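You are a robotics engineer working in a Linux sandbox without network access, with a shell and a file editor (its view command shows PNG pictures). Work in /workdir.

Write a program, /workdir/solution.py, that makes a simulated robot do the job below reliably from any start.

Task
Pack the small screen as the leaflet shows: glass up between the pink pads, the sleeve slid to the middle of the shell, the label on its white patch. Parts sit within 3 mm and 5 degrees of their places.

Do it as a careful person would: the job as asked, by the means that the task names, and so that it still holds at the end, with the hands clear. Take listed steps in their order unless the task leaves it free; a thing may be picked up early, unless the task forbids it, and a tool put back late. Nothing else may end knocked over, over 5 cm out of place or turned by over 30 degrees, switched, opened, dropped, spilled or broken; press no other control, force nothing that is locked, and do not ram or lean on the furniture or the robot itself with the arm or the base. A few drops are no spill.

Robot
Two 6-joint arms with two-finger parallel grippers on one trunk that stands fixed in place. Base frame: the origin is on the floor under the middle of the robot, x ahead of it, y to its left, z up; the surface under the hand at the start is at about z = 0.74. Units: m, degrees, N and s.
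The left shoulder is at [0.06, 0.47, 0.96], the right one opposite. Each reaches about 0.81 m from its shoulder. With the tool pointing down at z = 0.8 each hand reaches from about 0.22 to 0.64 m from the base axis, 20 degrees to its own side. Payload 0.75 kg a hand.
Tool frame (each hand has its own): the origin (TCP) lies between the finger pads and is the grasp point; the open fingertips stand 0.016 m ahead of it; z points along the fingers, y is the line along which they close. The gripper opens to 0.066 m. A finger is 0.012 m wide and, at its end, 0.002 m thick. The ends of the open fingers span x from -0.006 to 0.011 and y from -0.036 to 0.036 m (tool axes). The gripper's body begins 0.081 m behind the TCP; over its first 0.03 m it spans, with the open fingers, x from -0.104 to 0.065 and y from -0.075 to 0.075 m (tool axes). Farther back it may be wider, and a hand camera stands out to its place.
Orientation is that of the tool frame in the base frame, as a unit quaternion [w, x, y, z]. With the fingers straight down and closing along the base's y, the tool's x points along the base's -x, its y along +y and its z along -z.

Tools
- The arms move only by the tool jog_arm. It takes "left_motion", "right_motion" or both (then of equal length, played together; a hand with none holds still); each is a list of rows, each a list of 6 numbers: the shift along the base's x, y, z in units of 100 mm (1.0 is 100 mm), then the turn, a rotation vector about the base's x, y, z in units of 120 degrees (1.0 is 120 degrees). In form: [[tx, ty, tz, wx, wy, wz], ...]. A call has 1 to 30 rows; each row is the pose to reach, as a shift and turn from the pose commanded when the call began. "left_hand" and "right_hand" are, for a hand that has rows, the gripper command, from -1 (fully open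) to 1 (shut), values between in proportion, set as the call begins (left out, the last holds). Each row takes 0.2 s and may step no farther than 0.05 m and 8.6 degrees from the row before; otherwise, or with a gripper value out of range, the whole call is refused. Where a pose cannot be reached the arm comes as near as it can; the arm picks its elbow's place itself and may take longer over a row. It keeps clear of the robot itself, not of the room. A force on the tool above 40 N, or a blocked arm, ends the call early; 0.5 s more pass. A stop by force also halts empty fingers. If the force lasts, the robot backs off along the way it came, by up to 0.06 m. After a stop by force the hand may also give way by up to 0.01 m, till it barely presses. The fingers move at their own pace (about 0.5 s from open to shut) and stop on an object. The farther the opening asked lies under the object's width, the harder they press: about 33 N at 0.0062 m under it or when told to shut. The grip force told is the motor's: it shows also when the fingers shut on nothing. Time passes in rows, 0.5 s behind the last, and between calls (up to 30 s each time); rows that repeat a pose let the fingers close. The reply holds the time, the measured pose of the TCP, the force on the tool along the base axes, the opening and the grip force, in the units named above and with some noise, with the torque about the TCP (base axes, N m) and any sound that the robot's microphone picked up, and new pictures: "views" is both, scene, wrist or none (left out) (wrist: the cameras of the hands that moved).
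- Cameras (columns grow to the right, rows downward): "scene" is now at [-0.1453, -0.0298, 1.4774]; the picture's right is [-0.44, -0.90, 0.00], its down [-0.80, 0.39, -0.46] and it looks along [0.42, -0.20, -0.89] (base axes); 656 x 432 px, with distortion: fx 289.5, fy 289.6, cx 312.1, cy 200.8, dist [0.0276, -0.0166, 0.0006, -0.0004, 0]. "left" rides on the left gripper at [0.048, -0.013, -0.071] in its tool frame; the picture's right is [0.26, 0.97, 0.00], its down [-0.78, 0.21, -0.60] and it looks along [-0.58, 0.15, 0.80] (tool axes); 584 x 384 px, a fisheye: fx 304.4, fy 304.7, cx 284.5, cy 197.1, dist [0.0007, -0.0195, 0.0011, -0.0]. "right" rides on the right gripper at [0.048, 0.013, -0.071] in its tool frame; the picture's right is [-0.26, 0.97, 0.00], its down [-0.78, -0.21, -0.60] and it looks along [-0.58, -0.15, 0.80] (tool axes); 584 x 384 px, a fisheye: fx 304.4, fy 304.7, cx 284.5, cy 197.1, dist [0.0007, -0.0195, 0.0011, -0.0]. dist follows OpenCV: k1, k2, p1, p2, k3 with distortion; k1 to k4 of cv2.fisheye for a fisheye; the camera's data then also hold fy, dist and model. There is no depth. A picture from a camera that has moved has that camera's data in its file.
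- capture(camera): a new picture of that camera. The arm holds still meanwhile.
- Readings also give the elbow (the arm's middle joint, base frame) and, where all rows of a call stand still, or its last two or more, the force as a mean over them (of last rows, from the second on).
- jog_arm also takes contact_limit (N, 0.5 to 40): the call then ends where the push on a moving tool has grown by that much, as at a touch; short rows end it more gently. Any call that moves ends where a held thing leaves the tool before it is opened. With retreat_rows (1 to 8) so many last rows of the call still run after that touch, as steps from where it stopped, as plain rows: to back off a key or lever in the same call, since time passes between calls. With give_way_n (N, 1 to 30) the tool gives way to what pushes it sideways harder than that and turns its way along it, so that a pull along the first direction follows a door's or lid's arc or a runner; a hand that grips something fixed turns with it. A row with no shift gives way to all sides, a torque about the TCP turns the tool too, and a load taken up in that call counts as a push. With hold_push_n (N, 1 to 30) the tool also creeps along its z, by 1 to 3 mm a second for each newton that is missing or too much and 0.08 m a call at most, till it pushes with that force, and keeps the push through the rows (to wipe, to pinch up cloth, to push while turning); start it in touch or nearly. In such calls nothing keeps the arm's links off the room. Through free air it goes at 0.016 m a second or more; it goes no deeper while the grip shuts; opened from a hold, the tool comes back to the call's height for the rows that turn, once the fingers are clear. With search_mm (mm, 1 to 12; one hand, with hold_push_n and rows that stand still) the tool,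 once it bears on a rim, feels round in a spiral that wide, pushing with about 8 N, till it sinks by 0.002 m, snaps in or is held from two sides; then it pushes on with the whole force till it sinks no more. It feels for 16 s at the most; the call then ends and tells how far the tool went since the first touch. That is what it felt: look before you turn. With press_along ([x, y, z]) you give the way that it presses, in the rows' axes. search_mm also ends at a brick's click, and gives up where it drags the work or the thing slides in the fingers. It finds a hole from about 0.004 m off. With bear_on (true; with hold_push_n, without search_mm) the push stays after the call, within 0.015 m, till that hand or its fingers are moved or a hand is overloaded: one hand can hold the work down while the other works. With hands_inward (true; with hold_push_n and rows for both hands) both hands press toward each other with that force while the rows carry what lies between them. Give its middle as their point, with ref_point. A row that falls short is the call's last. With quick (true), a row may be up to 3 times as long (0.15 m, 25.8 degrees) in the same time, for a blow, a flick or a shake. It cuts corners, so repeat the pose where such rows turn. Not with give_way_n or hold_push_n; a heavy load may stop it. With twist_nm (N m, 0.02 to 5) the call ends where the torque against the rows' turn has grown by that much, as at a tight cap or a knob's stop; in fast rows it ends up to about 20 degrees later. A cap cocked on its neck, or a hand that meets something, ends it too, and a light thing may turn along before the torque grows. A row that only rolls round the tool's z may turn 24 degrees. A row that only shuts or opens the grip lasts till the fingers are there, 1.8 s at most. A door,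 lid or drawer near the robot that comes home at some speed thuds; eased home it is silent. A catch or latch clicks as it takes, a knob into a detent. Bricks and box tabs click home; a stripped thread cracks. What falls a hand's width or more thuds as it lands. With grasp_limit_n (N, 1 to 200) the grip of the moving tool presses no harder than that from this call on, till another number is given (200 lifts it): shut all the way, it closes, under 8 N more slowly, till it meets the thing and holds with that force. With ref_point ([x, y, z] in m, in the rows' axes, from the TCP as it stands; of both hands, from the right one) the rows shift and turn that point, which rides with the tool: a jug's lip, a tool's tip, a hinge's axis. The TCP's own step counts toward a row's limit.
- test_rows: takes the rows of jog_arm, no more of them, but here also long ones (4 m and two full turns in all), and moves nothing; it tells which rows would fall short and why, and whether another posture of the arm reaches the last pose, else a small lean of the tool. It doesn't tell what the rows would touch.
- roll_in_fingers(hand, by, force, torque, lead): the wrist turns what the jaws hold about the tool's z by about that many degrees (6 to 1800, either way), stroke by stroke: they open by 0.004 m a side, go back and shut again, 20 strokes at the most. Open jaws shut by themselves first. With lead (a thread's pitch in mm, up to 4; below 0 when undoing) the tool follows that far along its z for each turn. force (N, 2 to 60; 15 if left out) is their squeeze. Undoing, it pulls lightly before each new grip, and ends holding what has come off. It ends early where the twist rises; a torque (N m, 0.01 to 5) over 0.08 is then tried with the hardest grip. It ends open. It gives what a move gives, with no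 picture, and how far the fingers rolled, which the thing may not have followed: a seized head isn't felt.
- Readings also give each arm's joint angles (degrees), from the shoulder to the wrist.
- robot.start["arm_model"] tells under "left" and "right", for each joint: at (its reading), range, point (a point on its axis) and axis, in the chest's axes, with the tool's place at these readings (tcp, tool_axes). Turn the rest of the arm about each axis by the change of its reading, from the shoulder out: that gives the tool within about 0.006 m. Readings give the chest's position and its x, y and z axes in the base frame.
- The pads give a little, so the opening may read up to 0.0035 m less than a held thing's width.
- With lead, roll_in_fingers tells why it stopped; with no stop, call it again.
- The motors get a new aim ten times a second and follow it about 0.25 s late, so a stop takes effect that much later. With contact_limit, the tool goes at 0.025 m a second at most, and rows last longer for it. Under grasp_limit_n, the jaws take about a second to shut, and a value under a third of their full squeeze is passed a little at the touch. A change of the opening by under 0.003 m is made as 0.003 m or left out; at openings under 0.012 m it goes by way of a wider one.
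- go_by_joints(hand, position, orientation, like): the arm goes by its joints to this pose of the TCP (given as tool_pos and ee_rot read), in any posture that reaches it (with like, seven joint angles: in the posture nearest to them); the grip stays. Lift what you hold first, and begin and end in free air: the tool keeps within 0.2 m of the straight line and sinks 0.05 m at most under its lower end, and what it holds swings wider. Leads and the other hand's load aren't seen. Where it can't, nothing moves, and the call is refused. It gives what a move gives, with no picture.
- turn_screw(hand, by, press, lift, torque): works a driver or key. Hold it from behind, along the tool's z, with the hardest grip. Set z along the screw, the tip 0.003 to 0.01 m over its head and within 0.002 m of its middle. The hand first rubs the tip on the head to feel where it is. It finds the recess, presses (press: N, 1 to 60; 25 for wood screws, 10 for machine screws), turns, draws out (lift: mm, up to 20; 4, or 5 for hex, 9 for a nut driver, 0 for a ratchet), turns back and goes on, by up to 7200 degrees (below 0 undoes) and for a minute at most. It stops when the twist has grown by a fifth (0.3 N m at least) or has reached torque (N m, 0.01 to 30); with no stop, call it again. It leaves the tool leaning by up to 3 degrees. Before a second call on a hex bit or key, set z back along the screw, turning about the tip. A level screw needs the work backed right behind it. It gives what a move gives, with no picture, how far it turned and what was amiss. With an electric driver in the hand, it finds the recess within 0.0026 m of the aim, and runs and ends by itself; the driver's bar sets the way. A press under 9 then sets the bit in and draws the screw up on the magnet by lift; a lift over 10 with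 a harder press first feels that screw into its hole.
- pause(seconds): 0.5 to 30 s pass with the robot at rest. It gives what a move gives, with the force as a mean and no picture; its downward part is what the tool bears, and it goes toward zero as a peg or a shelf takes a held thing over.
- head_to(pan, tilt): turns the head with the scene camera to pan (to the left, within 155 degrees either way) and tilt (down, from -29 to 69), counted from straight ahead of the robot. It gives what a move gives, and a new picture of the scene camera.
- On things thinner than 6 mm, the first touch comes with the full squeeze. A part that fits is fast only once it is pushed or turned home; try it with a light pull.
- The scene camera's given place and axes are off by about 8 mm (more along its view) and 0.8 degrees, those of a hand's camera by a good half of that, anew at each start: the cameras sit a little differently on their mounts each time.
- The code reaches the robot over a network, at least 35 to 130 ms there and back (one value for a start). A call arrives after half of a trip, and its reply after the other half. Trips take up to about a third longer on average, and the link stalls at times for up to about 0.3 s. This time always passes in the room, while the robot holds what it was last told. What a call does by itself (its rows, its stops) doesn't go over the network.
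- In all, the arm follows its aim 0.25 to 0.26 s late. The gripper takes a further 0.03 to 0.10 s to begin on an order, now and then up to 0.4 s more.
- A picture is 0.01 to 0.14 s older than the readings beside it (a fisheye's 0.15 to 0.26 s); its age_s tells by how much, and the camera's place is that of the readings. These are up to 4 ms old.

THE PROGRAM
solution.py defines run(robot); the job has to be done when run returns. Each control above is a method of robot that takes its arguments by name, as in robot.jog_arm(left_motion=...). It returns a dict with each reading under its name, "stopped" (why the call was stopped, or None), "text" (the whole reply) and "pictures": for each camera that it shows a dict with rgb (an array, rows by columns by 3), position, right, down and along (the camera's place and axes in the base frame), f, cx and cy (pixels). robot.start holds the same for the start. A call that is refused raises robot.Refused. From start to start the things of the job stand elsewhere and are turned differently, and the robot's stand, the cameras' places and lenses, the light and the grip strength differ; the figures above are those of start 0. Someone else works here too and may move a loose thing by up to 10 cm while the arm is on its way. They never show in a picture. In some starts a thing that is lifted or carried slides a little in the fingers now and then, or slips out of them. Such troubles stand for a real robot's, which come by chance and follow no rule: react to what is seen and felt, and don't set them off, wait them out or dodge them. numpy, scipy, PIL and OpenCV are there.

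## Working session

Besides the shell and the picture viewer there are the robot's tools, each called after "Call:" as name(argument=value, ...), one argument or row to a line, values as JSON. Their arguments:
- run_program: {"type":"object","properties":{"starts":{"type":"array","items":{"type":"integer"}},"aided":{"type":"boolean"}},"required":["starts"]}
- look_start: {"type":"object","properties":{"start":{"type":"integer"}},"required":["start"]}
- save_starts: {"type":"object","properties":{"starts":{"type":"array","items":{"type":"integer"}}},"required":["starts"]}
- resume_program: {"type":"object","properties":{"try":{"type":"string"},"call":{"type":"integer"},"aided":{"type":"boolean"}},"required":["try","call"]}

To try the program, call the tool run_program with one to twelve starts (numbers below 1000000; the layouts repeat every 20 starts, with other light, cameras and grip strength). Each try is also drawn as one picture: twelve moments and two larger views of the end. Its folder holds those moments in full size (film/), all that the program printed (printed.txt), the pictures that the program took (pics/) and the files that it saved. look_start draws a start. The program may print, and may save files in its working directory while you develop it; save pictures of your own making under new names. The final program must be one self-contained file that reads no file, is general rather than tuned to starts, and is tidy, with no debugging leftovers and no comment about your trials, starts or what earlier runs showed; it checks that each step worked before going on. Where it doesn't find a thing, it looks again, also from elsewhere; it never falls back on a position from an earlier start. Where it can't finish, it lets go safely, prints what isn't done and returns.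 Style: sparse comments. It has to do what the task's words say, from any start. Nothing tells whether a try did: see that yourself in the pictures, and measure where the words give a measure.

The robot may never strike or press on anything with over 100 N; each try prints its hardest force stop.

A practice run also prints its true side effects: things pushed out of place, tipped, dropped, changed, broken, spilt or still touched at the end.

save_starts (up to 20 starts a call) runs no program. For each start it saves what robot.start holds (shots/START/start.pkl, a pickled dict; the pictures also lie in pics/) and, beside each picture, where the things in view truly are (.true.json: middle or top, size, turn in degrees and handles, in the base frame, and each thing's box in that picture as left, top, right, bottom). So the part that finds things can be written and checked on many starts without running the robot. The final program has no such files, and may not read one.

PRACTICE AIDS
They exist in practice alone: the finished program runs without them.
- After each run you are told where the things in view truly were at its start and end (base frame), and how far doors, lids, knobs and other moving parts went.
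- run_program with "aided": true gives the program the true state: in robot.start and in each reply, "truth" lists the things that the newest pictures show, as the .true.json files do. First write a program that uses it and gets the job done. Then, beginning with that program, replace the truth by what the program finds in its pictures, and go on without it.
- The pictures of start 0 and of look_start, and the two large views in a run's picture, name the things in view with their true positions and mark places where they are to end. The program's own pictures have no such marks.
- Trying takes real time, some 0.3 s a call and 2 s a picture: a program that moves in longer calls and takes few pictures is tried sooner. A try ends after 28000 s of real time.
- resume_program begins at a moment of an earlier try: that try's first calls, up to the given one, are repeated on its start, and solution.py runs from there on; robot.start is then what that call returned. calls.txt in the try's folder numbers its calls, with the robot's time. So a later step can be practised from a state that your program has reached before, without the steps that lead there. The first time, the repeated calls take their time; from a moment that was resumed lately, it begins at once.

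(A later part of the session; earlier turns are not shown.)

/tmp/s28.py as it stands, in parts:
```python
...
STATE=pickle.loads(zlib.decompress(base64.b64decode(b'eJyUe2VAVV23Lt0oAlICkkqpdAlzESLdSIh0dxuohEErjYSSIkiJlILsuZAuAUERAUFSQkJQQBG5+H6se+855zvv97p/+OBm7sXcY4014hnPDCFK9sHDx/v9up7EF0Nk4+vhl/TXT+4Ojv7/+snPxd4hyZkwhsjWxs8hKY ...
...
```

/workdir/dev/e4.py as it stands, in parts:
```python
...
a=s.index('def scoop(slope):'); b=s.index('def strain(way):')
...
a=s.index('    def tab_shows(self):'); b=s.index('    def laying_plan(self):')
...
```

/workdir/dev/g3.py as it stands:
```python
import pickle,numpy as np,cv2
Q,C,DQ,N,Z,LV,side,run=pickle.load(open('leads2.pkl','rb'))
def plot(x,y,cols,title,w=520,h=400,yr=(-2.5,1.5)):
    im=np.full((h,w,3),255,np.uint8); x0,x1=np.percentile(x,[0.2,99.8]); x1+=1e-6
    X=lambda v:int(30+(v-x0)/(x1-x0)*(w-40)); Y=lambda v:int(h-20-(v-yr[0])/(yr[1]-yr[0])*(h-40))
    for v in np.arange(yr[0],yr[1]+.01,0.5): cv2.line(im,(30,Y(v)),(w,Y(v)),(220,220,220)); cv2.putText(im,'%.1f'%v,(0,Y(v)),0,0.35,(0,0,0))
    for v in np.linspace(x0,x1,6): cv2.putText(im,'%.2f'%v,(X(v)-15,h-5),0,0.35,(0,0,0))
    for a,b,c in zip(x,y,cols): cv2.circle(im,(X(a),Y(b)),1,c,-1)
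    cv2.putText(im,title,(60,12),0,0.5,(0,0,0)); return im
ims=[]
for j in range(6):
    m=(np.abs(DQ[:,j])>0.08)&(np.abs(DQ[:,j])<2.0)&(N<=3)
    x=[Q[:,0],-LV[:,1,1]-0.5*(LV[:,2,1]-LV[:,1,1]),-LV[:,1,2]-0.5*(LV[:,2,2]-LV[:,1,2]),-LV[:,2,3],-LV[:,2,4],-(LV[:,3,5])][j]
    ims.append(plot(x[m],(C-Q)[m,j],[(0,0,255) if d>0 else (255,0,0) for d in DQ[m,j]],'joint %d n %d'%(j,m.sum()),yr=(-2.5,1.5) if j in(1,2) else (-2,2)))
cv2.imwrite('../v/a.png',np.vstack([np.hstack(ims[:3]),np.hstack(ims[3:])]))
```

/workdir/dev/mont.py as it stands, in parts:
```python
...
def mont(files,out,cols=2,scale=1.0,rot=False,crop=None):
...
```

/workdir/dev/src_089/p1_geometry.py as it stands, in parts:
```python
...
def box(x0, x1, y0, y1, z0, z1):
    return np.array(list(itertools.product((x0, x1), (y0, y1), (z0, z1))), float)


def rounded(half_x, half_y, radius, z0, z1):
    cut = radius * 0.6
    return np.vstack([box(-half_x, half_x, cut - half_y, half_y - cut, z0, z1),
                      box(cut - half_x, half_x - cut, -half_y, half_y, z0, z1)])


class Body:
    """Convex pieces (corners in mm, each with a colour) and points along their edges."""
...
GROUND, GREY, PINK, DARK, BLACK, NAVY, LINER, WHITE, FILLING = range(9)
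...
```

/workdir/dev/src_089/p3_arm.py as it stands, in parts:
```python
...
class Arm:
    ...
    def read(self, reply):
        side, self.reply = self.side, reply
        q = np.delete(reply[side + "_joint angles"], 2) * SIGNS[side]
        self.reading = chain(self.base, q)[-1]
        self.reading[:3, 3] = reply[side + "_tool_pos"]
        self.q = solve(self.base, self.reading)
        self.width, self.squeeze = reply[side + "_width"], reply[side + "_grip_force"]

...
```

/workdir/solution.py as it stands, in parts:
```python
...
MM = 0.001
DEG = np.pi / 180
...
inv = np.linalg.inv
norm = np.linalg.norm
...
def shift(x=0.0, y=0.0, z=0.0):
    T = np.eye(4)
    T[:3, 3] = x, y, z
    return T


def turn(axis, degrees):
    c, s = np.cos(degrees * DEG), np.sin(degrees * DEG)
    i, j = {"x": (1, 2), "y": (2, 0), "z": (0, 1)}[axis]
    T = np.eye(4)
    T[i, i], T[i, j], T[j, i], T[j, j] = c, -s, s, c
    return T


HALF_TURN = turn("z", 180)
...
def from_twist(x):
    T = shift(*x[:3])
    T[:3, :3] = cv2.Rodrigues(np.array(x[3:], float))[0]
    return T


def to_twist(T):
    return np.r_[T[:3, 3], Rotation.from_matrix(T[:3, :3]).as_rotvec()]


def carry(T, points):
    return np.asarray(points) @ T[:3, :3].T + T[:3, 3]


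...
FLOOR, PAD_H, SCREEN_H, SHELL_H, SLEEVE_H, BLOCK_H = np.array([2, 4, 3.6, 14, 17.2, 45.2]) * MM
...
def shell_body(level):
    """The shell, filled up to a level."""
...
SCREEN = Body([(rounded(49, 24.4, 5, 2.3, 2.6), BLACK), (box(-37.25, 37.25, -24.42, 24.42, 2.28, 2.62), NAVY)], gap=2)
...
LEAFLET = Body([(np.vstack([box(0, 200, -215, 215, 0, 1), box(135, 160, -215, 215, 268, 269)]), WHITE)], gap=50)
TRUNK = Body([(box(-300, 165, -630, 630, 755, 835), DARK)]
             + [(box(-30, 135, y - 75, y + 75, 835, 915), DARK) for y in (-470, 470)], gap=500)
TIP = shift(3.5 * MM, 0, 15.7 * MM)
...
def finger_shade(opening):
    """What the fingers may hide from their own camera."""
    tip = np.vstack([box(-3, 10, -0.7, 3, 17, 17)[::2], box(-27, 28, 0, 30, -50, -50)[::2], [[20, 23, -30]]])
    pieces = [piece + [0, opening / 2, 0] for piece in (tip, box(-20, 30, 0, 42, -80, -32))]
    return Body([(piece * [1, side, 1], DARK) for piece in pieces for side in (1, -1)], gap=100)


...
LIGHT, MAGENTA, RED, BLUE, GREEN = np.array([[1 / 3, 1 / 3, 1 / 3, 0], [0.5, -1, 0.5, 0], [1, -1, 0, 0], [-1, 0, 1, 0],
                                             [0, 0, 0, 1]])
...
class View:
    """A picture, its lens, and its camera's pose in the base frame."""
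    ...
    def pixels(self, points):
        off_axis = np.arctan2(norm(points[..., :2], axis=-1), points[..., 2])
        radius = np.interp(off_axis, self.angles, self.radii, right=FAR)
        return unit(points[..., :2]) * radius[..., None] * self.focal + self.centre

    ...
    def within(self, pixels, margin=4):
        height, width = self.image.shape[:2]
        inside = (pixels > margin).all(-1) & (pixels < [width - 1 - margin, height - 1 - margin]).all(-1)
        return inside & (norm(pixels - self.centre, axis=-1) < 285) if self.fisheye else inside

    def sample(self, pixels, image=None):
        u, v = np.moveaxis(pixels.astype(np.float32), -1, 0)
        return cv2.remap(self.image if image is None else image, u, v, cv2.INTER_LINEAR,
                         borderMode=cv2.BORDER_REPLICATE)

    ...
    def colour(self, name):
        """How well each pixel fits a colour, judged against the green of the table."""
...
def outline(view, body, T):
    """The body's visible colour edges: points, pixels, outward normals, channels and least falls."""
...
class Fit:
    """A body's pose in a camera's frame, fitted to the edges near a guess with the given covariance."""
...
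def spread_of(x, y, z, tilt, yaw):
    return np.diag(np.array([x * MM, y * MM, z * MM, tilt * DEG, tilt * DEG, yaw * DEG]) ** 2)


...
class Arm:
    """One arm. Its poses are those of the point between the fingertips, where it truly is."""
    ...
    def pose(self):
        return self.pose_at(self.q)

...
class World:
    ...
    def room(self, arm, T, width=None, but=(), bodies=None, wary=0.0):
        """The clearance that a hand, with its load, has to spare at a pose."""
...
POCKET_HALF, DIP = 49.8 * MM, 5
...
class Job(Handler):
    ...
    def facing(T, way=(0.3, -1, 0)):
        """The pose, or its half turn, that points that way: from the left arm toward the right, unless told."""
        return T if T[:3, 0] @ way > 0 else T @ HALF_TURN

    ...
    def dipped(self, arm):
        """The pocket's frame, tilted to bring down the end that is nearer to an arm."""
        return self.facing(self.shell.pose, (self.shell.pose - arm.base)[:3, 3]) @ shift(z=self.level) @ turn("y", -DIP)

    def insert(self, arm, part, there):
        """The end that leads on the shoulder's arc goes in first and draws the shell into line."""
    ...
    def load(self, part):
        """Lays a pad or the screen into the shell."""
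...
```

```bash
cd /workdir/dev; python show.py 096_start131 113 234 346 401 482 340 c=3 s=0.8; sed -n 100,198p ../src/p1_geometry.py; cat hook.py | cut -c1-260
```

```text
[113, 234, 346, 401, 482, 340]
        for corners, _ in pieces:
            hull = ConvexHull(corners)
            planes = np.unique(hull.equations.round(6), axis=0)
            self.planes.append(planes * [1, 1, 1, MM])
            touch = np.abs(corners @ planes[:, :3].T + planes[:, 3]) < 0.01
            for i, j in itertools.combinations(hull.vertices, 2):
                edge = corners[j] - corners[i]
                if (touch[i] & touch[j]).sum() > 1 and norm(edge) > 4.5:
                    n = int(np.ceil(norm(edge) / gap))
                    points += [corners[i] + edge * (k + 0.5) / n for k in range(n)]
                    tangents += [unit(edge)] * n
        self.points, self.tangents = np.array(points) * MM, np.array(tangents)

    def cast(self, T, rays):
        """Depth and colour where the rays of a camera meet the body, which it sees at T."""
        eye, rays = inv(T)[:3, 3], rays @ T[:3, :3]
        depths = []
        for planes in self.planes:
            rate = rays @ planes[:, :3].T + 1e-12
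            t = -(planes[:, :3] @ eye + planes[:, 3]) / rate
            enter, leave = np.where(rate < 0, t, 0).max(1), np.where(rate > 0, t, FAR).min(1)
            depths.append(np.where(enter < leave, enter, FAR + 1))
        depths = np.array(depths + [np.full(len(rays), FAR)])
        return depths.min(0), self.colours[depths.argmin(0)]

    def distance(self, T, points):
        """A lower bound of the distance of the points from the body at T."""
        local = carry(inv(T), points)
        return np.min([(local @ p[:, :3].T + p[:, 3]).max(-1) for p in self.planes], axis=0)


# ---------------------------------------------------------------- the things, each with its origin under its middle

FAR = 9.0
GROUND, GREY, PINK, DARK, BLACK, NAVY, LINER, WHITE, FILLING = range(9)
FLOOR, PAD_H, SCREEN_H, SHELL_H, SLEEVE_H, BLOCK_H = np.array([2, 4, 3.6, 14, 17.2, 45.2]) * MM
SHELL_HALF, SLEEVE_HALF, LABEL_HALF, LABEL_FREE = np.array([56.8, 48, 25, 36]) * MM


def shell_body(level):
    """The shell, filled up to a level."""
    pieces = [(box(-16.9, 16.9, -24.3, 24.3, 0, 1.7), GREY)]
    if level > FLOOR:
        pieces.append((box(-49.9, 49.9, -25.3, 25.3, 1.6, level / MM), FILLING))
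    nose = np.vstack([box(49.8, 52.6, -28.13, 28.13, 0, 14), box(56.85, 56.85, -25.7, 25.7, 4, 11.7)[:4]])
    for end in (1, -1):
        pieces += [(nose * [end, 1, 1], GREY), (box(16.9, 49.8, -25.2, 25.2, 0, 1.7) * [end, 1, 1], GREY)]
        pieces += [(box(16.9, 49.8, 25.2, 28.13, 0, 14) * [end, side, 1], GREY) for side in (1, -1)]
    return Body(pieces)


def pad_body(width):
    return Body([(box(-49, 49, -width / MM / 2, width / MM / 2, 2.2, 3), PINK)], gap=2)


def sleeve_body(width):
    scale = [1, width / MM / 59.7, 1]
    return Body([(box(-48, 48, -29.85, 29.85, 0, 17) * scale, DARK),
                 (box(-28.9, 28.9, -18.1, 18.1, 16, 17.02) * scale, WHITE)])


SHELL, SLEEVE = shell_body(FLOOR), sleeve_body(0.0597)
# The pads' and the screen's edges are rounded, so their outlines lie a little below their tops.
PAD = pad_body(0.049)
SCREEN = Body([(rounded(49, 24.4, 5, 2.3, 2.6), BLACK), (box(-37.25, 37.25, -24.42, 24.42, 2.28, 2.62), NAVY)], gap=2)
# No finger gets under a thin part.
BULKS = dict.fromkeys((PAD, SCREEN), Body([(box(-49, 49, -24.5, 24.5, -20, 3.6), DARK)]))
SQUEEZED = {PAD: pad_body, SLEEVE: sleeve_body}
REST = Body([(box(-65.2, 65.2, -145, 145, 0, 3.5), DARK)]
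            + [(box(x - 3.5, x + 3.5, -139.5, 139.5, 3.5, 14), DARK) for x in (-27, 27)], gap=5)
BLOCK = Body([(np.vstack([rounded(34.7, 34.7, 2.8, 1.6, 43), box(-32, 32, -32, 32, 0, 45)]), DARK),
              (box(-33, 32.8, -30, 30, 44, 45.1), LINER), (box(-52, -2, -13, 13, 45.05, 45.3), WHITE)])
# The label's origin is where it is pinched.
LABEL = Body([(box(-14, 36, -13, 13, -0.1, 0.1), GREY)], gap=1.5)
LEAFLET = Body([(np.vstack([box(0, 200, -215, 215, 0, 1), box(135, 160, -215, 215, 268, 269)]), WHITE)], gap=50)
TRUNK = Body([(box(-300, 165, -630, 630, 755, 835), DARK)]
             + [(box(-30, 135, y - 75, y + 75, 835, 915), DARK) for y in (-470, 470)], gap=500)

TIP = shift(3.5 * MM, 0, 15.7 * MM)
OPEN = 0.066


@functools.lru_cache(None)
def hand_body(opening):
    """The gripper about its fingertips, for an opening in mm."""
    tip = np.vstack([box(-2, 9, 0, 2, 16, 16)[::2], box(-24, 24, 0, 22, -42, -42)[::2]])
    pieces = [piece + [0, opening / 2, 0] for piece in (tip, box(-25, 30, 0, 26, -78, -36))]
    pieces += [piece * [1, -1, 1] for piece in pieces]
    pieces += [box(-23, 23, -76, 76, -102, -76), box(-36, 28, -32, 32, -225, -100),
               box(-110, -36, -25, 25, -132, -93), box(22, 65, -27, 27, -90, -62)]
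    return Body([(piece - TIP[:3, 3] / MM, DARK) for piece in pieces], gap=14)


@functools.lru_cache(None)
def finger_shade(opening):
    """What the fingers may hide from their own camera."""
    tip = np.vstack([box(-3, 10, -0.7, 3, 17, 17)[::2], box(-27, 28, 0, 30, -50, -50)[::2], [[20, 23, -30]]])
    pieces = [piece + [0, opening / 2, 0] for piece in (tip, box(-20, 30, 0, 42, -80, -32))]
    return Body([(piece * [1, side, 1], DARK) for piece in pieces for side in (1, -1)], gap=100)


import pickle, time, traceback, os
LOG = []; FITS = []; REPLAY = globals().get('REPLAY')
class Rec:
    def __init__(s, r):
        s.r = r; s.start = r.start; s.Refused = r.Refused; s.n = globals().get("CALL0", 0); LOG.append(('start', {}, r.start))
    def __getattr__(s, n):
        def f(**k):
            o = getattr(s.r, n)(**k); s.n += 1; LOG.append((n, k, o)); return o
        return f
def note(*a):
    with open('notes.txt', 'a') as f: print('[%d]' % REC.n, *a, file=f)
def sv(T): return '(%.1f %.1f %.1f | %.1f %.1f %.1f)' % (*T[:3, 3] * 1000, *Rotation.from_matrix(T[:3, :3]).as_euler('xyz', degrees=True))
_fit = Fit.__init__
def _fit2(s, view, body, guess, *a, **k):
    _fit(s, view, body, guess, *a, **k)
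    if hasattr(s, 'pixels'): FITS.append((REC.n, s.pixels, s.hits, s.good))
    World.lastfit = s
Fit.__init__ = _fit2
_absorb = World.absorb
def _absorb2(s, arm, thing, fit, *a, **k):
    before = thing.pose; cam = arm.pose @ arm.camera; m = cam @ fit.T @ from_twist(fit.rest)
    ok = _absorb(s, arm, thing, fit, *a, **k)
    LOG.append(('fit', dict(side=arm.side, name=thing.name, T=fit.T, n=REC.n, ok=ok, q=arm.q, cam=arm.camera, width=arm.width, pose=thing.pose), None))
    note('   ', arm.side[0], thing.name.ljust(10), 'q %.2f n %3d d %3.0f chi %5.1f' % (fit.quality, fit.count, norm(fit.T[:3, 3]) * 1000, s.surprise), 'inn', sv(inv(before) @ m), sv(thing.pose) if ok else 'REJECTED')
    return ok
World.absorb = _absorb2
_tl = World.track_load
def _tl2(s, view, holder):
    g = holder.grip; ok = _tl(s, view, holder); f = World.lastfit
    note('    load', holder.held.name, 'q %.2f n %d' % (f.quality, f.count), 'inn', sv(inv(g) @ holder.grip), 'grip', sv(inv(holder.grip)) if ok else 'FAILED')
    return ok
World.track_load = _tl2
_settle = Arm.settle
def _settle2(s, goal, *a, **k):
    n = REC.n; ok = _settle(s, goal, *a, **k)
    note('    settle', s.side[0], REC.n - n, 'off', sv(inv(goal) @ s.pose))
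    return ok
Arm.settle = _settle2
_sink = Arm.sink_to
def _sink2(s, h):
    n = REC.n; p = s.pose; _sink(s, h)
    note('    sink', s.side[0], REC.n - n, 'off %.1f' % ((s.pose[2, 3] - h) * 1000), 'moved', sv(inv(p) @ s.pose))
Arm.sink_to = _sink2
_open = Arm.open_to
def _open2(s, width, *a, **k):
    p = s.pose; _open(s, width, *a, **k)
    note('    open', s.side[0], '%.1f -> %.1f f %.1f' % (width * 1000, s.width * 1000, s.squeeze), 'moved', (s.pose - p)[:3, 3] * 1000)
Arm.open_to = _open2
_look = World.look
def _look2(s, arm, *wanted):
    ok = _look(s, arm, *wanted)
    cam = arm.pose @ arm.camera
    LOG.append(('dev', dict(kind='look', n=REC.n, side=arm.side, width=arm.width, cam=cam, tip=arm.pose, wanted=[t.name for t in wanted], poses={t.name: t.pose for t in s.lying()}), None))
    note('look', arm.side, [t.name for t in wanted], 'ok' if ok else 'MISSING q %.2f n %d' % (World.lastfit.quality, World.lastfit.count), sv(arm.pose), 'dq', arm.errors[:6], 'z %.1f' % (arm.errors[6] * 1000))
    return ok
World.look = _look2
_run = run
def run(robot):
    global REC
    np.set_printoptions(precision=2, suppress=True, linewidth=170)
    REC = Rec(robot)
    try: _run(REC)
    except Exception: note(traceback.format_exc()); print(traceback.format_exc()[-700:])
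    finally: pickle.dump(LOG, open('log.pkl', 'wb')); pickle.dump(FITS, open('fits.pkl', 'wb'))
_refine = World.refine
def _refine2(s, arm, thing):
    ok = _refine(s, arm, thing)
    if not ok: note('    refine failed q %.2f n %d' % (World.lastfit.quality, World.lastfit.count))
    return ok
World.refine = _refine2
def snapshot(w):
    arms={a.side:{k:(v.name if k=='held' and v else v) for k,v in vars(a).items() if k not in('robot','reply')} for a in w.arms}
    things=[{k:v for k,v in vars(t).items() if k not in('kind','body')} for t in w.things.values()]
    rest={k:v for k,v in vars(w).items() if isinstance(v,(np.ndarray,float,int,bool,np.floating)) or v is None or k in('lean','tabletop')}
    return pickle.dumps(dict(arms=arms,things=things,rest=rest,fixed=[T for b,T in w.fixed],parts=[list(w.things.values()).index(p) for p in w.parts]))
SNAPS={}
_look3=World.look
def _look4(s,arm,*wanted):
    ok=_look3(s,arm,*wanted); SNAPS[REC.n]=snapshot(s); return ok
World.look=_look4
_run3=run
def run(robot):
    try: _run3(robot)
    finally: pickle.dump(SNAPS,open('snaps.pkl','wb'))
```

View /workdir/v/a.png

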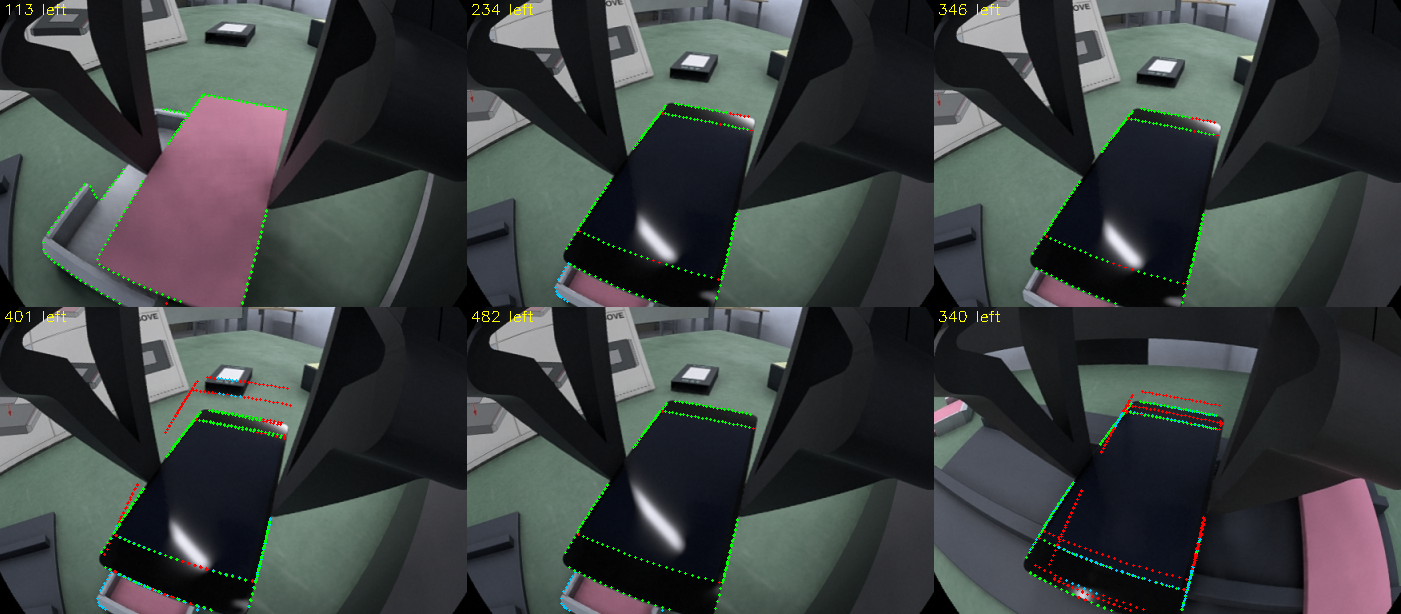

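```bash
cd /workdir/dev; cat > g1.py <<'E'
import sys,pickle,glob,numpy as np,cv2
sys.path.insert(0,'/workdir'); import solution as S
from solution import *
D=[]
for run in sorted(glob.glob('/workdir/runs/08[569]*')+glob.glob('/workdir/runs/096*')):
    try: L=pickle.load(open(run+'/log.pkl','rb'))
    except Exception as e: continue
    pic=None; n=0; seen=set()
    for name,k,o in L:
        if name not in('dev','fit'):
            if o.get('pictures') and name!='start': pic=list(o['pictures'].values())[-1]
            continue
        if name=='dev' and 'screen' in k['wanted'] and k['poses'].get('screen') is not None and pic.get('model')=='fisheye':
            T=inv(k['cam'])@k['poses']['screen']
            if norm(T[:3,3])<0.26: D.append((run[14:],k['n'],pic,T,k['width'],inv(k['cam'])@k['tip']))
pickle.dump(D,open('/tmp/screens.pkl','wb')); print(len(D))
for r,n,pic,T,w,tip in D:
    v=View(pic); g=np.mgrid[-48:49:2,-24:25:2,2:3].reshape(3,-1).T*MM
    px=v.pixels(carry(T,g)); ok=v.within(px); l=v.sample(px[None])[0]@LIGHT
    tab=np.median((v.image@LIGHT)[v.colour('table')>0.8])
    if l[ok].max()>100: print(r,n,'d %.0f'%(norm(T[:3,3])*1000),'max %.0f share>100 %.2f table %.0f'%(l[ok].max(),(l[ok]>100).mean(),tab))
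E
python g1.py | cut -c1-100 | head -70
```

```text
150
085_start106 165 d 137 max 145 share>100 0.00 table 90
085_start106 168 d 114 max 189 share>100 0.02 table 79
085_start91 164 d 119 max 147 share>100 0.00 table 104
085_start95 236 d 218 max 218 share>100 0.05 table 114
086_start126 237 d 118 max 225 share>100 0.02 table 97
086_start126 330 d 217 max 161 share>100 0.01 table 97
086_start126 359 d 222 max 232 share>100 0.19 table 123
086_start126 366 d 143 max 236 share>100 0.04 table 117
086_start126 371 d 121 max 212 share>100 0.02 table 95
089_start102 153 d 128 max 134 share>100 0.00 table 116
089_start103 213 d 140 max 146 share>100 0.00 table 133
089_start103 216 d 117 max 232 share>100 0.06 table 118
089_start105 151 d 122 max 252 share>100 0.08 table 120
089_start105 164 d 148 max 139 share>100 0.02 table 115
089_start105 167 d 124 max 254 share>100 0.07 table 127
089_start105 180 d 147 max 155 share>100 0.02 table 134
089_start105 184 d 123 max 255 share>100 0.08 table 128
089_start107 160 d 146 max 188 share>100 0.01 table 99
089_start107 163 d 125 max 247 share>100 0.05 table 104
089_start109 135 d 155 max 230 share>100 0.04 table 121
089_start109 139 d 131 max 255 share>100 0.08 table 125
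089_start116 174 d 150 max 150 share>100 0.01 table 109
089_start116 177 d 127 max 231 share>100 0.05 table 103
089_start116 193 d 239 max 214 share>100 0.03 table 106
089_start116 204 d 221 max 215 share>100 0.06 table 113
089_start116 233 d 218 max 255 share>100 0.20 table 155
089_start116 237 d 148 max 106 share>100 0.00 table 148
089_start116 240 d 125 max 167 share>100 0.01 table 146
096_start127 144 d 145 max 148 share>100 0.01 table 91
096_start127 147 d 122 max 239 share>100 0.06 table 98
096_start129 148 d 149 max 207 share>100 0.03 table 107
096_start129 152 d 125 max 227 share>100 0.05 table 108
096_start131 171 d 136 max 237 share>100 0.04 table 103
096_start131 185 d 137 max 227 share>100 0.03 table 99
096_start131 202 d 137 max 217 share>100 0.04 table 92
096_start131 218 d 138 max 200 share>100 0.02 table 92
096_start131 221 d 114 max 244 share>100 0.02 table 99
096_start131 257 d 137 max 183 share>100 0.03 table 87
096_start131 271 d 137 max 226 share>100 0.04 table 98
096_start131 285 d 137 max 232 share>100 0.03 table 100
096_start131 300 d 137 max 220 share>100 0.03 table 94
096_start131 313 d 137 max 221 share>100 0.04 table 92
096_start131 328 d 138 max 218 share>100 0.02 table 100
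096_start131 331 d 114 max 242 share>100 0.02 table 98
096_start131 370 d 137 max 207 share>100 0.03 table 93
096_start131 383 d 139 max 236 share>100 0.03 table 105
096_start131 386 d 115 max 232 share>100 0.02 table 97
096_start131 426 d 137 max 227 share>100 0.04 table 97
096_start131 429 d 115 max 238 share>100 0.02 table 96
096_start131 451 d 137 max 202 share>100 0.02 table 90
096_start131 464 d 137 max 197 share>100 0.02 table 95
096_start131 467 d 115 max 238 share>100 0.01 table 101
096_start135 183 d 231 max 149 share>100 0.01 table 105
096_start135 197 d 205 max 255 share>100 0.19 table 128
096_start135 203 d 140 max 223 share>100 0.03 table 105
096_start135 206 d 117 max 215 share>100 0.02 table 110
096_start149 159 d 140 max 248 share>100 0.07 table 127
096_start149 162 d 116 max 255 share>100 0.08 table 128
```

```bash
cd /workdir/dev; cat > g2.py <<'E'
import sys,pickle,numpy as np,cv2
sys.path.insert(0,'/workdir'); import solution as S
from solution import *
S.Fit.__init__=S._fit
D=pickle.load(open('/tmp/screens.pkl','rb')); base=S.outline
def variant(offs,thr):
    def o(view,body,T):
        out=base(view,body,T)
        if offs is None or len(out[0])==0: return out
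        _,px,nm,_,_=out
        if not hasattr(view,'rel'):
            tab=np.median((view.image@LIGHT)[view.colour('table')>0.8]); view.rel=((view.image@LIGHT)/tab).astype(np.float32)
        b=view.sample(px[None]+np.array(offs)[:,None,None]*nm,view.rel).max(0)
        return tuple(a[b<thr] for a in out)
    return o
V=[]
for r,n,pic,T,w,tip in D:
    if norm(T[:3,3])>0.17: continue
    v=View(pic); v.blockers=[(finger_shade(round(w/MM)),tip@inv(TIP))]
    g=np.mgrid[-48:49:2,-24:25:2,2:3].reshape(3,-1).T*MM; px=v.pixels(carry(T,g)); l=v.sample(px[None])[0]@LIGHT
    V.append((r,n,v,T,2 if '131' in r else int(l[v.within(px)].max()>130)))
for offs,thr in ((None,0),((-2,-5,-8),1.0),((-2,-5,-8,-12),1.2),((3,0,-3,-6,-10),1.2),((6,3,0,-3,-6,-10),1.4),((0,-3,-6,-10),0.9),((-3,-6,-10),0.6)):
    S.outline=variant(offs,thr); rng=np.random.default_rng(0); R=[]
    for r,n,v,T,c in V:
        g=T@from_twist(rng.normal(size=6)*np.array([1.2*MM,1.2*MM,1*MM,.5*DEG,.5*DEG,1*DEG]))
        f=Fit(v,SCREEN,g,spread_of(3,3,3,3,3)); d=to_twist(inv(T)@f.T)
        R.append((c,f.good,f.quality,f.count,*(d[:3]/MM),*(d[3:]/DEG)))
    R=np.array(R,float); print(offs,thr)
    for c in (0,1,2):
        r=R[R[:,0]==c]; print('  ',c,len(r),'good %.2f q %.2f min %.2f n %.0f'%(r[:,1].mean(),r[:,2].mean(),r[:,2].min(),r[:,3].mean()),'rms',np.sqrt((r[:,4:]**2).mean(0)).round(1))
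E
python g2.py
```

```text
None 0
   0 45 good 0.98 q 0.91 min 0.61 n 364 rms [0.3 0.2 0.6 0.5 0.7 0.2]
   1 29 good 0.90 q 0.79 min 0.55 n 366 rms [0.3 0.7 1.1 0.8 1.2 0.5]
   2 20 good 0.30 q 0.63 min 0.51 n 333 rms [0.6 0.8 1.5 1.2 1.5 1. ]
(-2, -5, -8) 1.0
   0 45 good 0.98 q 0.91 min 0.61 n 364 rms [0.3 0.2 0.6 0.5 0.7 0.2]
   1 29 good 0.93 q 0.84 min 0.58 n 344 rms [0.3 0.7 0.9 0.7 1.1 0.5]
   2 20 good 0.75 q 0.69 min 0.54 n 300 rms [0.4 0.8 1.  1.2 1.4 0.9]
(-2, -5, -8, -12) 1.2
   0 45 good 0.98 q 0.91 min 0.61 n 364 rms [0.3 0.2 0.6 0.5 0.7 0.2]
   1 29 good 0.93 q 0.83 min 0.58 n 347 rms [0.3 0.7 1.1 0.9 1.2 0.5]
   2 20 good 0.75 q 0.68 min 0.55 n 305 rms [0.5 0.8 1.2 1.2 1.5 0.9]
(3, 0, -3, -6, -10) 1.2
   0 45 good 0.98 q 0.91 min 0.61 n 364 rms [0.3 0.2 0.6 0.5 0.7 0.2]
   1 29 good 0.93 q 0.83 min 0.59 n 345 rms [0.3 0.7 1.1 0.9 1.2 0.6]
   2 20 good 0.75 q 0.68 min 0.54 n 305 rms [0.4 0.8 1.  1.2 1.4 0.9]
(6, 3, 0, -3, -6, -10) 1.4
   0 45 good 0.98 q 0.91 min 0.61 n 364 rms [0.3 0.2 0.6 0.5 0.7 0.2]
   1 29 good 0.93 q 0.83 min 0.59 n 348 rms [0.3 0.7 1.1 0.9 1.2 0.5]
   2 20 good 0.75 q 0.66 min 0.54 n 311 rms [0.5 0.8 1.2 1.2 1.5 0.9]
(0, -3, -6, -10) 0.9
   0 45 good 0.98 q 0.91 min 0.61 n 364 rms [0.3 0.2 0.6 0.5 0.7 0.2]
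   1 29 good 0.93 q 0.84 min 0.59 n 341 rms [0.3 0.6 1.2 0.8 1.4 0.6]
   2 20 good 0.75 q 0.69 min 0.52 n 296 rms [0.4 0.8 1.  1.1 1.4 0.9]
(-3, -6, -10) 0.6
   0 45 good 0.98 q 0.91 min 0.63 n 364 rms [0.3 0.2 0.6 0.5 0.7 0.2]
   1 29 good 0.90 q 0.85 min 0.57 n 333 rms [0.3 0.6 1.2 0.8 1.5 0.6]
   2 20 good 0.75 q 0.70 min 0.53 n 289 rms [0.4 0.8 1.  1.1 1.4 0.9]
```

```bash
cd /workdir/dev; python - <<'E'
s=open('g2.py').read()
s=s[:s.index('for offs,thr in')]
s+='''
S.outline=variant((-2,-5,-8),1.0)
if __name__=='__main__':
  for z0,z1,hw in ((2.3,2.6,24.4),(1.5,2.6,24.4),(1.0,2.6,24.4),(0.5,2.6,24.3),(1.0,3.0,24.3),(0.5,3.2,24.2),(0.0,3.0,24.2)):
    B=Body([(rounded(49, hw, 5, z0, z1), BLACK), (box(-37.25, 37.25, -hw-.02, hw+.02, z1-0.3, z1+.02), NAVY)], gap=2)
    rng=np.random.default_rng(0); R=[]
    for r,n,v,T,c in V:
        g=T@from_twist(rng.normal(size=6)*np.array([1.2*MM,1.2*MM,1*MM,.5*DEG,.5*DEG,1*DEG]))
        f=Fit(v,B,g,spread_of(3,3,3,3,3)); d=to_twist(inv(T)@f.T)
        R.append((c,f.good,f.quality,f.count,*(d[:3]/MM),*(d[3:]/DEG)))
    R=np.array(R,float); print(z0,z1,hw)
    for c in (0,1,2):
        r=R[R[:,0]==c]; print('  ',c,len(r),'good %.2f q %.2f min %.2f n %.0f'%(r[:,1].mean(),r[:,2].mean(),r[:,2].min(),r[:,3].mean()),'rms',np.sqrt((r[:,4:]**2).mean(0)).round(1))
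  from mont import mont
  ims=[]
  for r,n,v,T,c in V:
    f=Fit(v,SCREEN,T,spread_of(3,3,3,3,3))
    if f.quality<0.7 and (c<2 or n in(171,221)):
        im=cv2.resize((255*(v.image[...,2::-1]/255)**0.6).astype(np.uint8),None,fx=1.6,fy=1.6)
        for u,h in zip(f.pixels,f.hits): cv2.circle(im,tuple(((u+.5)*1.6-.5).round().astype(int).tolist()),1,(0,255,0) if h else (0,0,255),-1)
        im=im[::-1,::-1][150:,230:700].copy(); cv2.putText(im,f'{r} {n} {f.quality:.2f}',(3,14),0,0.5,(0,255,255),1); ims.append(im)
  mont(ims[-6:],'/workdir/v/a.png',3)
'''
open('g3.py','w').write(s)
E
python g3.py
```

```text
2.3 2.6 24.4
   0 45 good 0.98 q 0.91 min 0.61 n 366 rms [0.3 0.2 0.6 0.5 0.7 0.2]
   1 29 good 0.93 q 0.84 min 0.58 n 346 rms [0.3 0.7 0.9 0.8 1.1 0.5]
   2 20 good 0.75 q 0.69 min 0.54 n 300 rms [0.4 0.8 1.  1.2 1.4 0.9]
1.5 2.6 24.4
   0 45 good 1.00 q 0.91 min 0.67 n 319 rms [0.2 0.2 0.6 0.2 0.6 0.2]
   1 29 good 0.93 q 0.85 min 0.63 n 301 rms [0.3 0.7 1.  0.5 1.1 0.3]
   2 20 good 0.75 q 0.71 min 0.57 n 256 rms [0.4 0.8 1.  1.3 1.2 0.9]
1.0 2.6 24.4
   0 45 good 1.00 q 0.91 min 0.67 n 318 rms [0.2 0.2 0.6 0.2 0.6 0.2]
   1 29 good 0.93 q 0.84 min 0.62 n 299 rms [0.3 0.7 1.  0.5 1.1 0.3]
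   2 20 good 0.75 q 0.71 min 0.57 n 256 rms [0.4 0.8 1.  1.3 1.2 0.9]
0.5 2.6 24.3
   0 45 good 1.00 q 0.91 min 0.66 n 317 rms [0.2 0.2 0.6 0.3 0.7 0.2]
   1 29 good 0.90 q 0.84 min 0.59 n 296 rms [0.3 0.7 1.1 0.9 1.3 0.5]
   2 20 good 0.75 q 0.72 min 0.58 n 256 rms [0.4 0.8 1.  1.2 1.5 0.9]
1.0 3.0 24.3
   0 45 good 1.00 q 0.91 min 0.65 n 317 rms [0.2 0.2 0.6 0.3 0.7 0.2]
   1 29 good 0.90 q 0.84 min 0.60 n 297 rms [0.3 0.7 1.2 0.8 1.3 0.5]
   2 20 good 0.75 q 0.72 min 0.58 n 256 rms [0.4 0.8 0.9 1.2 1.5 0.9]
0.5 3.2 24.2
   0 45 good 1.00 q 0.91 min 0.67 n 317 rms [0.3 0.2 0.6 0.5 1.  0.2]
   1 29 good 0.90 q 0.84 min 0.60 n 296 rms [0.3 0.7 1.1 0.9 1.5 0.6]
   2 20 good 0.80 q 0.72 min 0.58 n 256 rms [0.3 0.7 0.9 1.2 1.7 0.9]
0.0 3.0 24.2
   0 45 good 1.00 q 0.90 min 0.67 n 317 rms [0.3 0.2 0.6 0.5 1.  0.2]
   1 29 good 0.90 q 0.84 min 0.61 n 295 rms [0.3 0.7 1.1 1.  1.4 0.6]
   2 20 good 0.80 q 0.72 min 0.58 n 256 rms [0.3 0.7 0.9 1.1 1.7 0.9]
```

View /workdir/v/a.png

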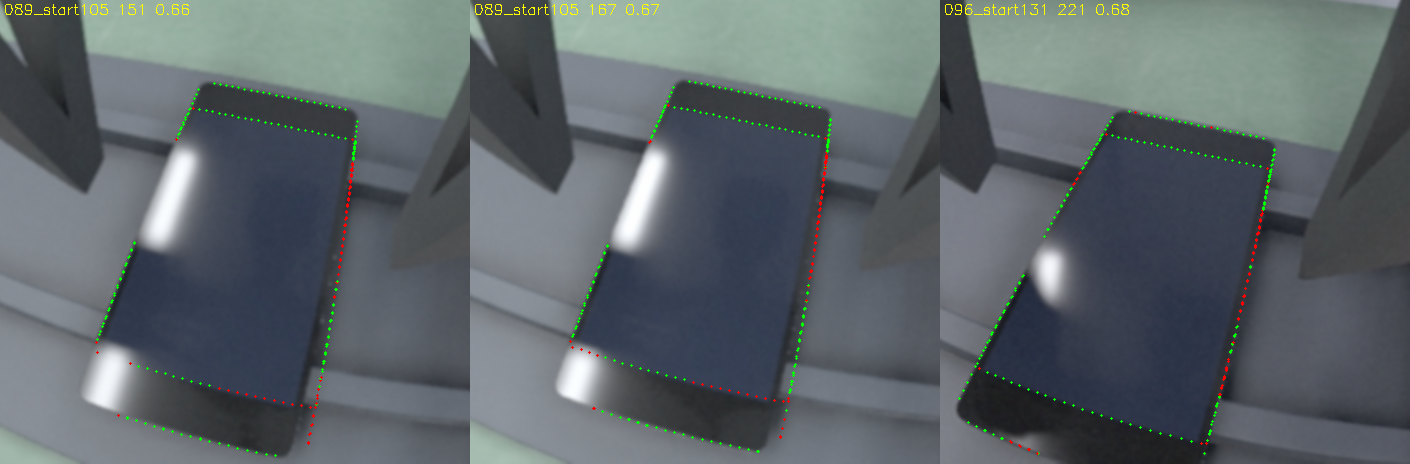

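```bash
cd /workdir/dev; cat > ld.py <<'E'
import sys,pickle,numpy as np,cv2,glob
sys.path.insert(0,'/workdir'); import solution as S
from solution import *
class R: n=0
S.REC=R; S.note=lambda *a:None
def load(run,call):
    d=glob.glob('/workdir/runs/'+run)[0]; SN=pickle.load(open(d+'/snaps.pkl','rb')); STATE=pickle.loads(SN[call])
    def init(s,robot,side): s.trunk_gap=0.011; vars(s).update(STATE['arms'][side]); s.robot=robot
    Arm.__init__=init; w=Job(None); T=list(w.things.values())
    for t,dd in zip(T,STATE['things']): vars(t).update(dd)
    vars(w).update(STATE['rest']); w.last_view=None; w.parts=[T[i] for i in STATE['parts']]
    w.fixed=list(zip((TRUNK,LEAFLET),STATE['fixed'])); w.shell.body=shell_body(w.level)
    for a in w.arms:
        if a.held: a.held=[t for t in T if t.name==a.held][0]
    L=[l for l in pickle.load(open(d+'/log.pkl','rb')) if l[0] not in('dev','fit')]
    return w,L
E
cat > g4.py <<'E'
from ld import *
w,L=load('096_start131',234); arm=w.left; v=View(L[234][2]['pictures']['left']); shell=w.shell
there=w.dipped(arm); 
if (arm.pose@arm.grip)[:3,0]@there[:3,0]<0: there=there@HALF_TURN
outward=w.dipped(arm)[:3,0]; facing=inv(shell.pose)@w.facing(shell.pose,outward); end=inv(there)@w.facing(there,outward)@shift(-49*MM)
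def over(height,inside): return shell.pose@facing@shift(inside-POCKET_HALF,0,SHELL_H+height)@turn('y',-DIP)@inv(end)@inv(arm.grip)
for h in (0.01,0.025,0.045,0.065):
    s=''
    for y in (0.07,0.055,0.043,0.032,0.02,-0.02,-0.032,-0.043,-0.055):
        T=over(h,0)@shift(y=y*np.sign(arm.mount[1,3])); cam=T@arm.camera
        v.blockers=[(b,inv(cam)@P) for b,P in w.fixed+[(finger_shade(round(arm.width/MM)),T@inv(TIP)),(SCREEN,T@arm.grip)]]
        s+=' %3.0f:%3d/%3.0f'%(y*1000,len(outline(v,shell.body,inv(cam)@shell.pose)[0]),w.room(arm,T,bodies=[])*1000)
    print(h,s)
E
python g4.py; cd ../runs; for d in 08[569]* 096*; do grep -B2 "look .* \['shell', '" $d/notes.txt | grep -A2 "load " | grep -E " shell  |look" | paste - - | sed -E 's/.* q ([0-9.]+) n +([0-9]+).*\] (ok|MISSING)[^(]*\(([0-9.]+) ([-0-9.]+) ([0-9.]+).*/\2@\6/' | tr '\n' ' '; done | cut -c1-2500
```

```text
0.01   70:  0/-26  55: 40/-16  43: 42/ -7  32: 39/  3  20: 33/ 11 -20: 10/ 24 -32:  8/ 24 -43:  9/ 24 -55: 20/ 24
0.025   70: 42/-14  55: 44/-13  43: 40/ -3  32: 34/  4  20: 21/ 13 -20: 11/ 29 -32:  9/ 39 -43:  9/ 39 -55: 15/ 39
0.045   70: 49/ -7  55: 44/  2  43: 38/  6  32: 20/  7  20:  9/ 16 -20: 15/ 45 -32: 13/ 48 -43: 13/ 49 -55: 11/ 59
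0.065   70: 51/ -7  55: 43/  6  43: 16/ 17  32: 10/ 22  20:  6/ 26 -20: 17/ 48 -32: 15/ 58 -43: 15/ 65 -55: 15/ 68
48@767.5 35@765.6 35@764.8 57@765.7 46@769.0 34@783.0 29@782.3 39@782.6 20@801.8 [265] look left ['shell', 'second pad'] MISSING q 0.00 n 0 (245.9 -119.8 821.6 | -180.0 15.6 119.6) dq [-0.97  0.3   0.24  4.08  1.04  0.62] z 0.2	[305]     l shell      q 0.89 n  19 d 153 chi   1.8 inn (-1.3 0.3 -0.9 | 0.6 -2.4 -1.5) (274.6 -107.1 740.0 | -0.0 0.0 -60.5) [305] look left ['shell', 'second pad'] ok (247.5 -119.2 798.5 | -179.9 15.3 119.3) dq [-0.97  0.34  0.17  4.08  1.06  0.63] z 0.4	[375] look left ['shell', 'second pad'] MISSING q 0.00 n 0 (244.4 -121.2 824.0 | 179.8 24.9 119.1) dq [-0.92  0.32  0.14  4.07  1.05  0.66] z 0.3 43@765.7 49@767.8 44@766.0 43@765.6 54@765.9 55@769.5 42@821.6 45@822.4 47@766.6 36@764.6 34@765.8 39@783.5 24@786.1 26@807.3 21@785.6 49@768.7 43@767.0 38@767.1 57@766.9 45@767.1 23@827.3 39@770.7 28@767.2 28@767.5 46@768.2 37@767.3 36@767.0 54@766.7 [231] look left ['shell', 'second pad'] MISSING q 0.76 n 17 (247.0 4.2 821.4 | 179.4 24.5 115.1) dq [-0.39 -0.07  0.13  0.88  1.5   1.08] z -1.1	[282]     l shell      q 0.89 n  18 d 174 chi   0.7 inn (0.0 1.6 -2.7 | 3.4 3.0 1.9) (276.2 16.1 740.1 | -0.0 -0.0 -64.6) [282] look left ['shell', 'second pad'] ok (246.4 6.8 822.7 | 179.6 24.3 115.2) dq [-0.39 -0.14  0.23  0.88  1.42  1.08] z -1.1	 51@764.7 12@820.4 13@822.7 45@767.0 36@766.5 42@765.5 54@766.9 37@766.9 56@768.1 21@818.1 
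```

```bash
cd /workdir/dev; python - <<'E'
s=open('g4.py').read()
s=s.replace("for h in (0.01,0.025,0.045,0.065):","for h,a in itertools.product((0.01,0.025,0.045),(0,0.02,0.035,-0.02)):").replace("shift(y=y*np.sign","shift(x=a,y=y*np.sign").replace("print(h,s)","print(h,'%5.3f'%a,s)").replace("(0.07,0.055,0.043,0.032,0.02,-0.02,-0.032,-0.043,-0.055)","(0.045,0.032,0.02,0.01,0)")
exec(s)
E
```

```text
0.01 0.000   45: 41/ -8  32: 39/  3  20: 33/ 11  10: 21/ 13   0: 16/ 14
0.01 0.020   45: 40/-17  32: 34/ -7  20: 30/  2  10: 26/  6   0: 16/  7
0.01 0.035   45: 45/-24  32: 46/-14  20: 49/ -5  10: 51/  1   0: 33/  1
0.01 -0.020   45: 21/  1  32: 20/ 11  20: 19/ 20  10:  8/ 20   0: 14/ 22
0.025 0.000   45: 42/ -5  32: 34/  4  20: 21/ 13  10:  8/ 20   0: 13/ 28
0.025 0.020   45: 36/-15  32: 30/ -6  20: 25/  4  10:  0/ 11   0: 15/ 18
0.025 0.035   45: 32/-21  32: 30/-13  20: 28/ -4  10:  0/  5   0: 14/ 12
0.025 -0.020   45: 26/  4  32: 24/ 13  20: 10/ 23  10:  7/ 30   0: 17/ 35
0.045 0.000   45: 40/  6  32: 20/  7  20:  9/ 16  10:  5/ 23   0: 17/ 30
0.045 0.020   45: 41/ -0  32: 35/  0  20: 16/  7  10: 12/ 13   0: 20/ 21
0.045 0.035   45: 30/ -6  32: 25/ -5  20:  0/  0  10:  0/  7   0: 18/ 13
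0.045 -0.020   45: 33/ 13  32: 13/ 16  20: 10/ 25  10:  8/ 32   0: 22/ 40
```

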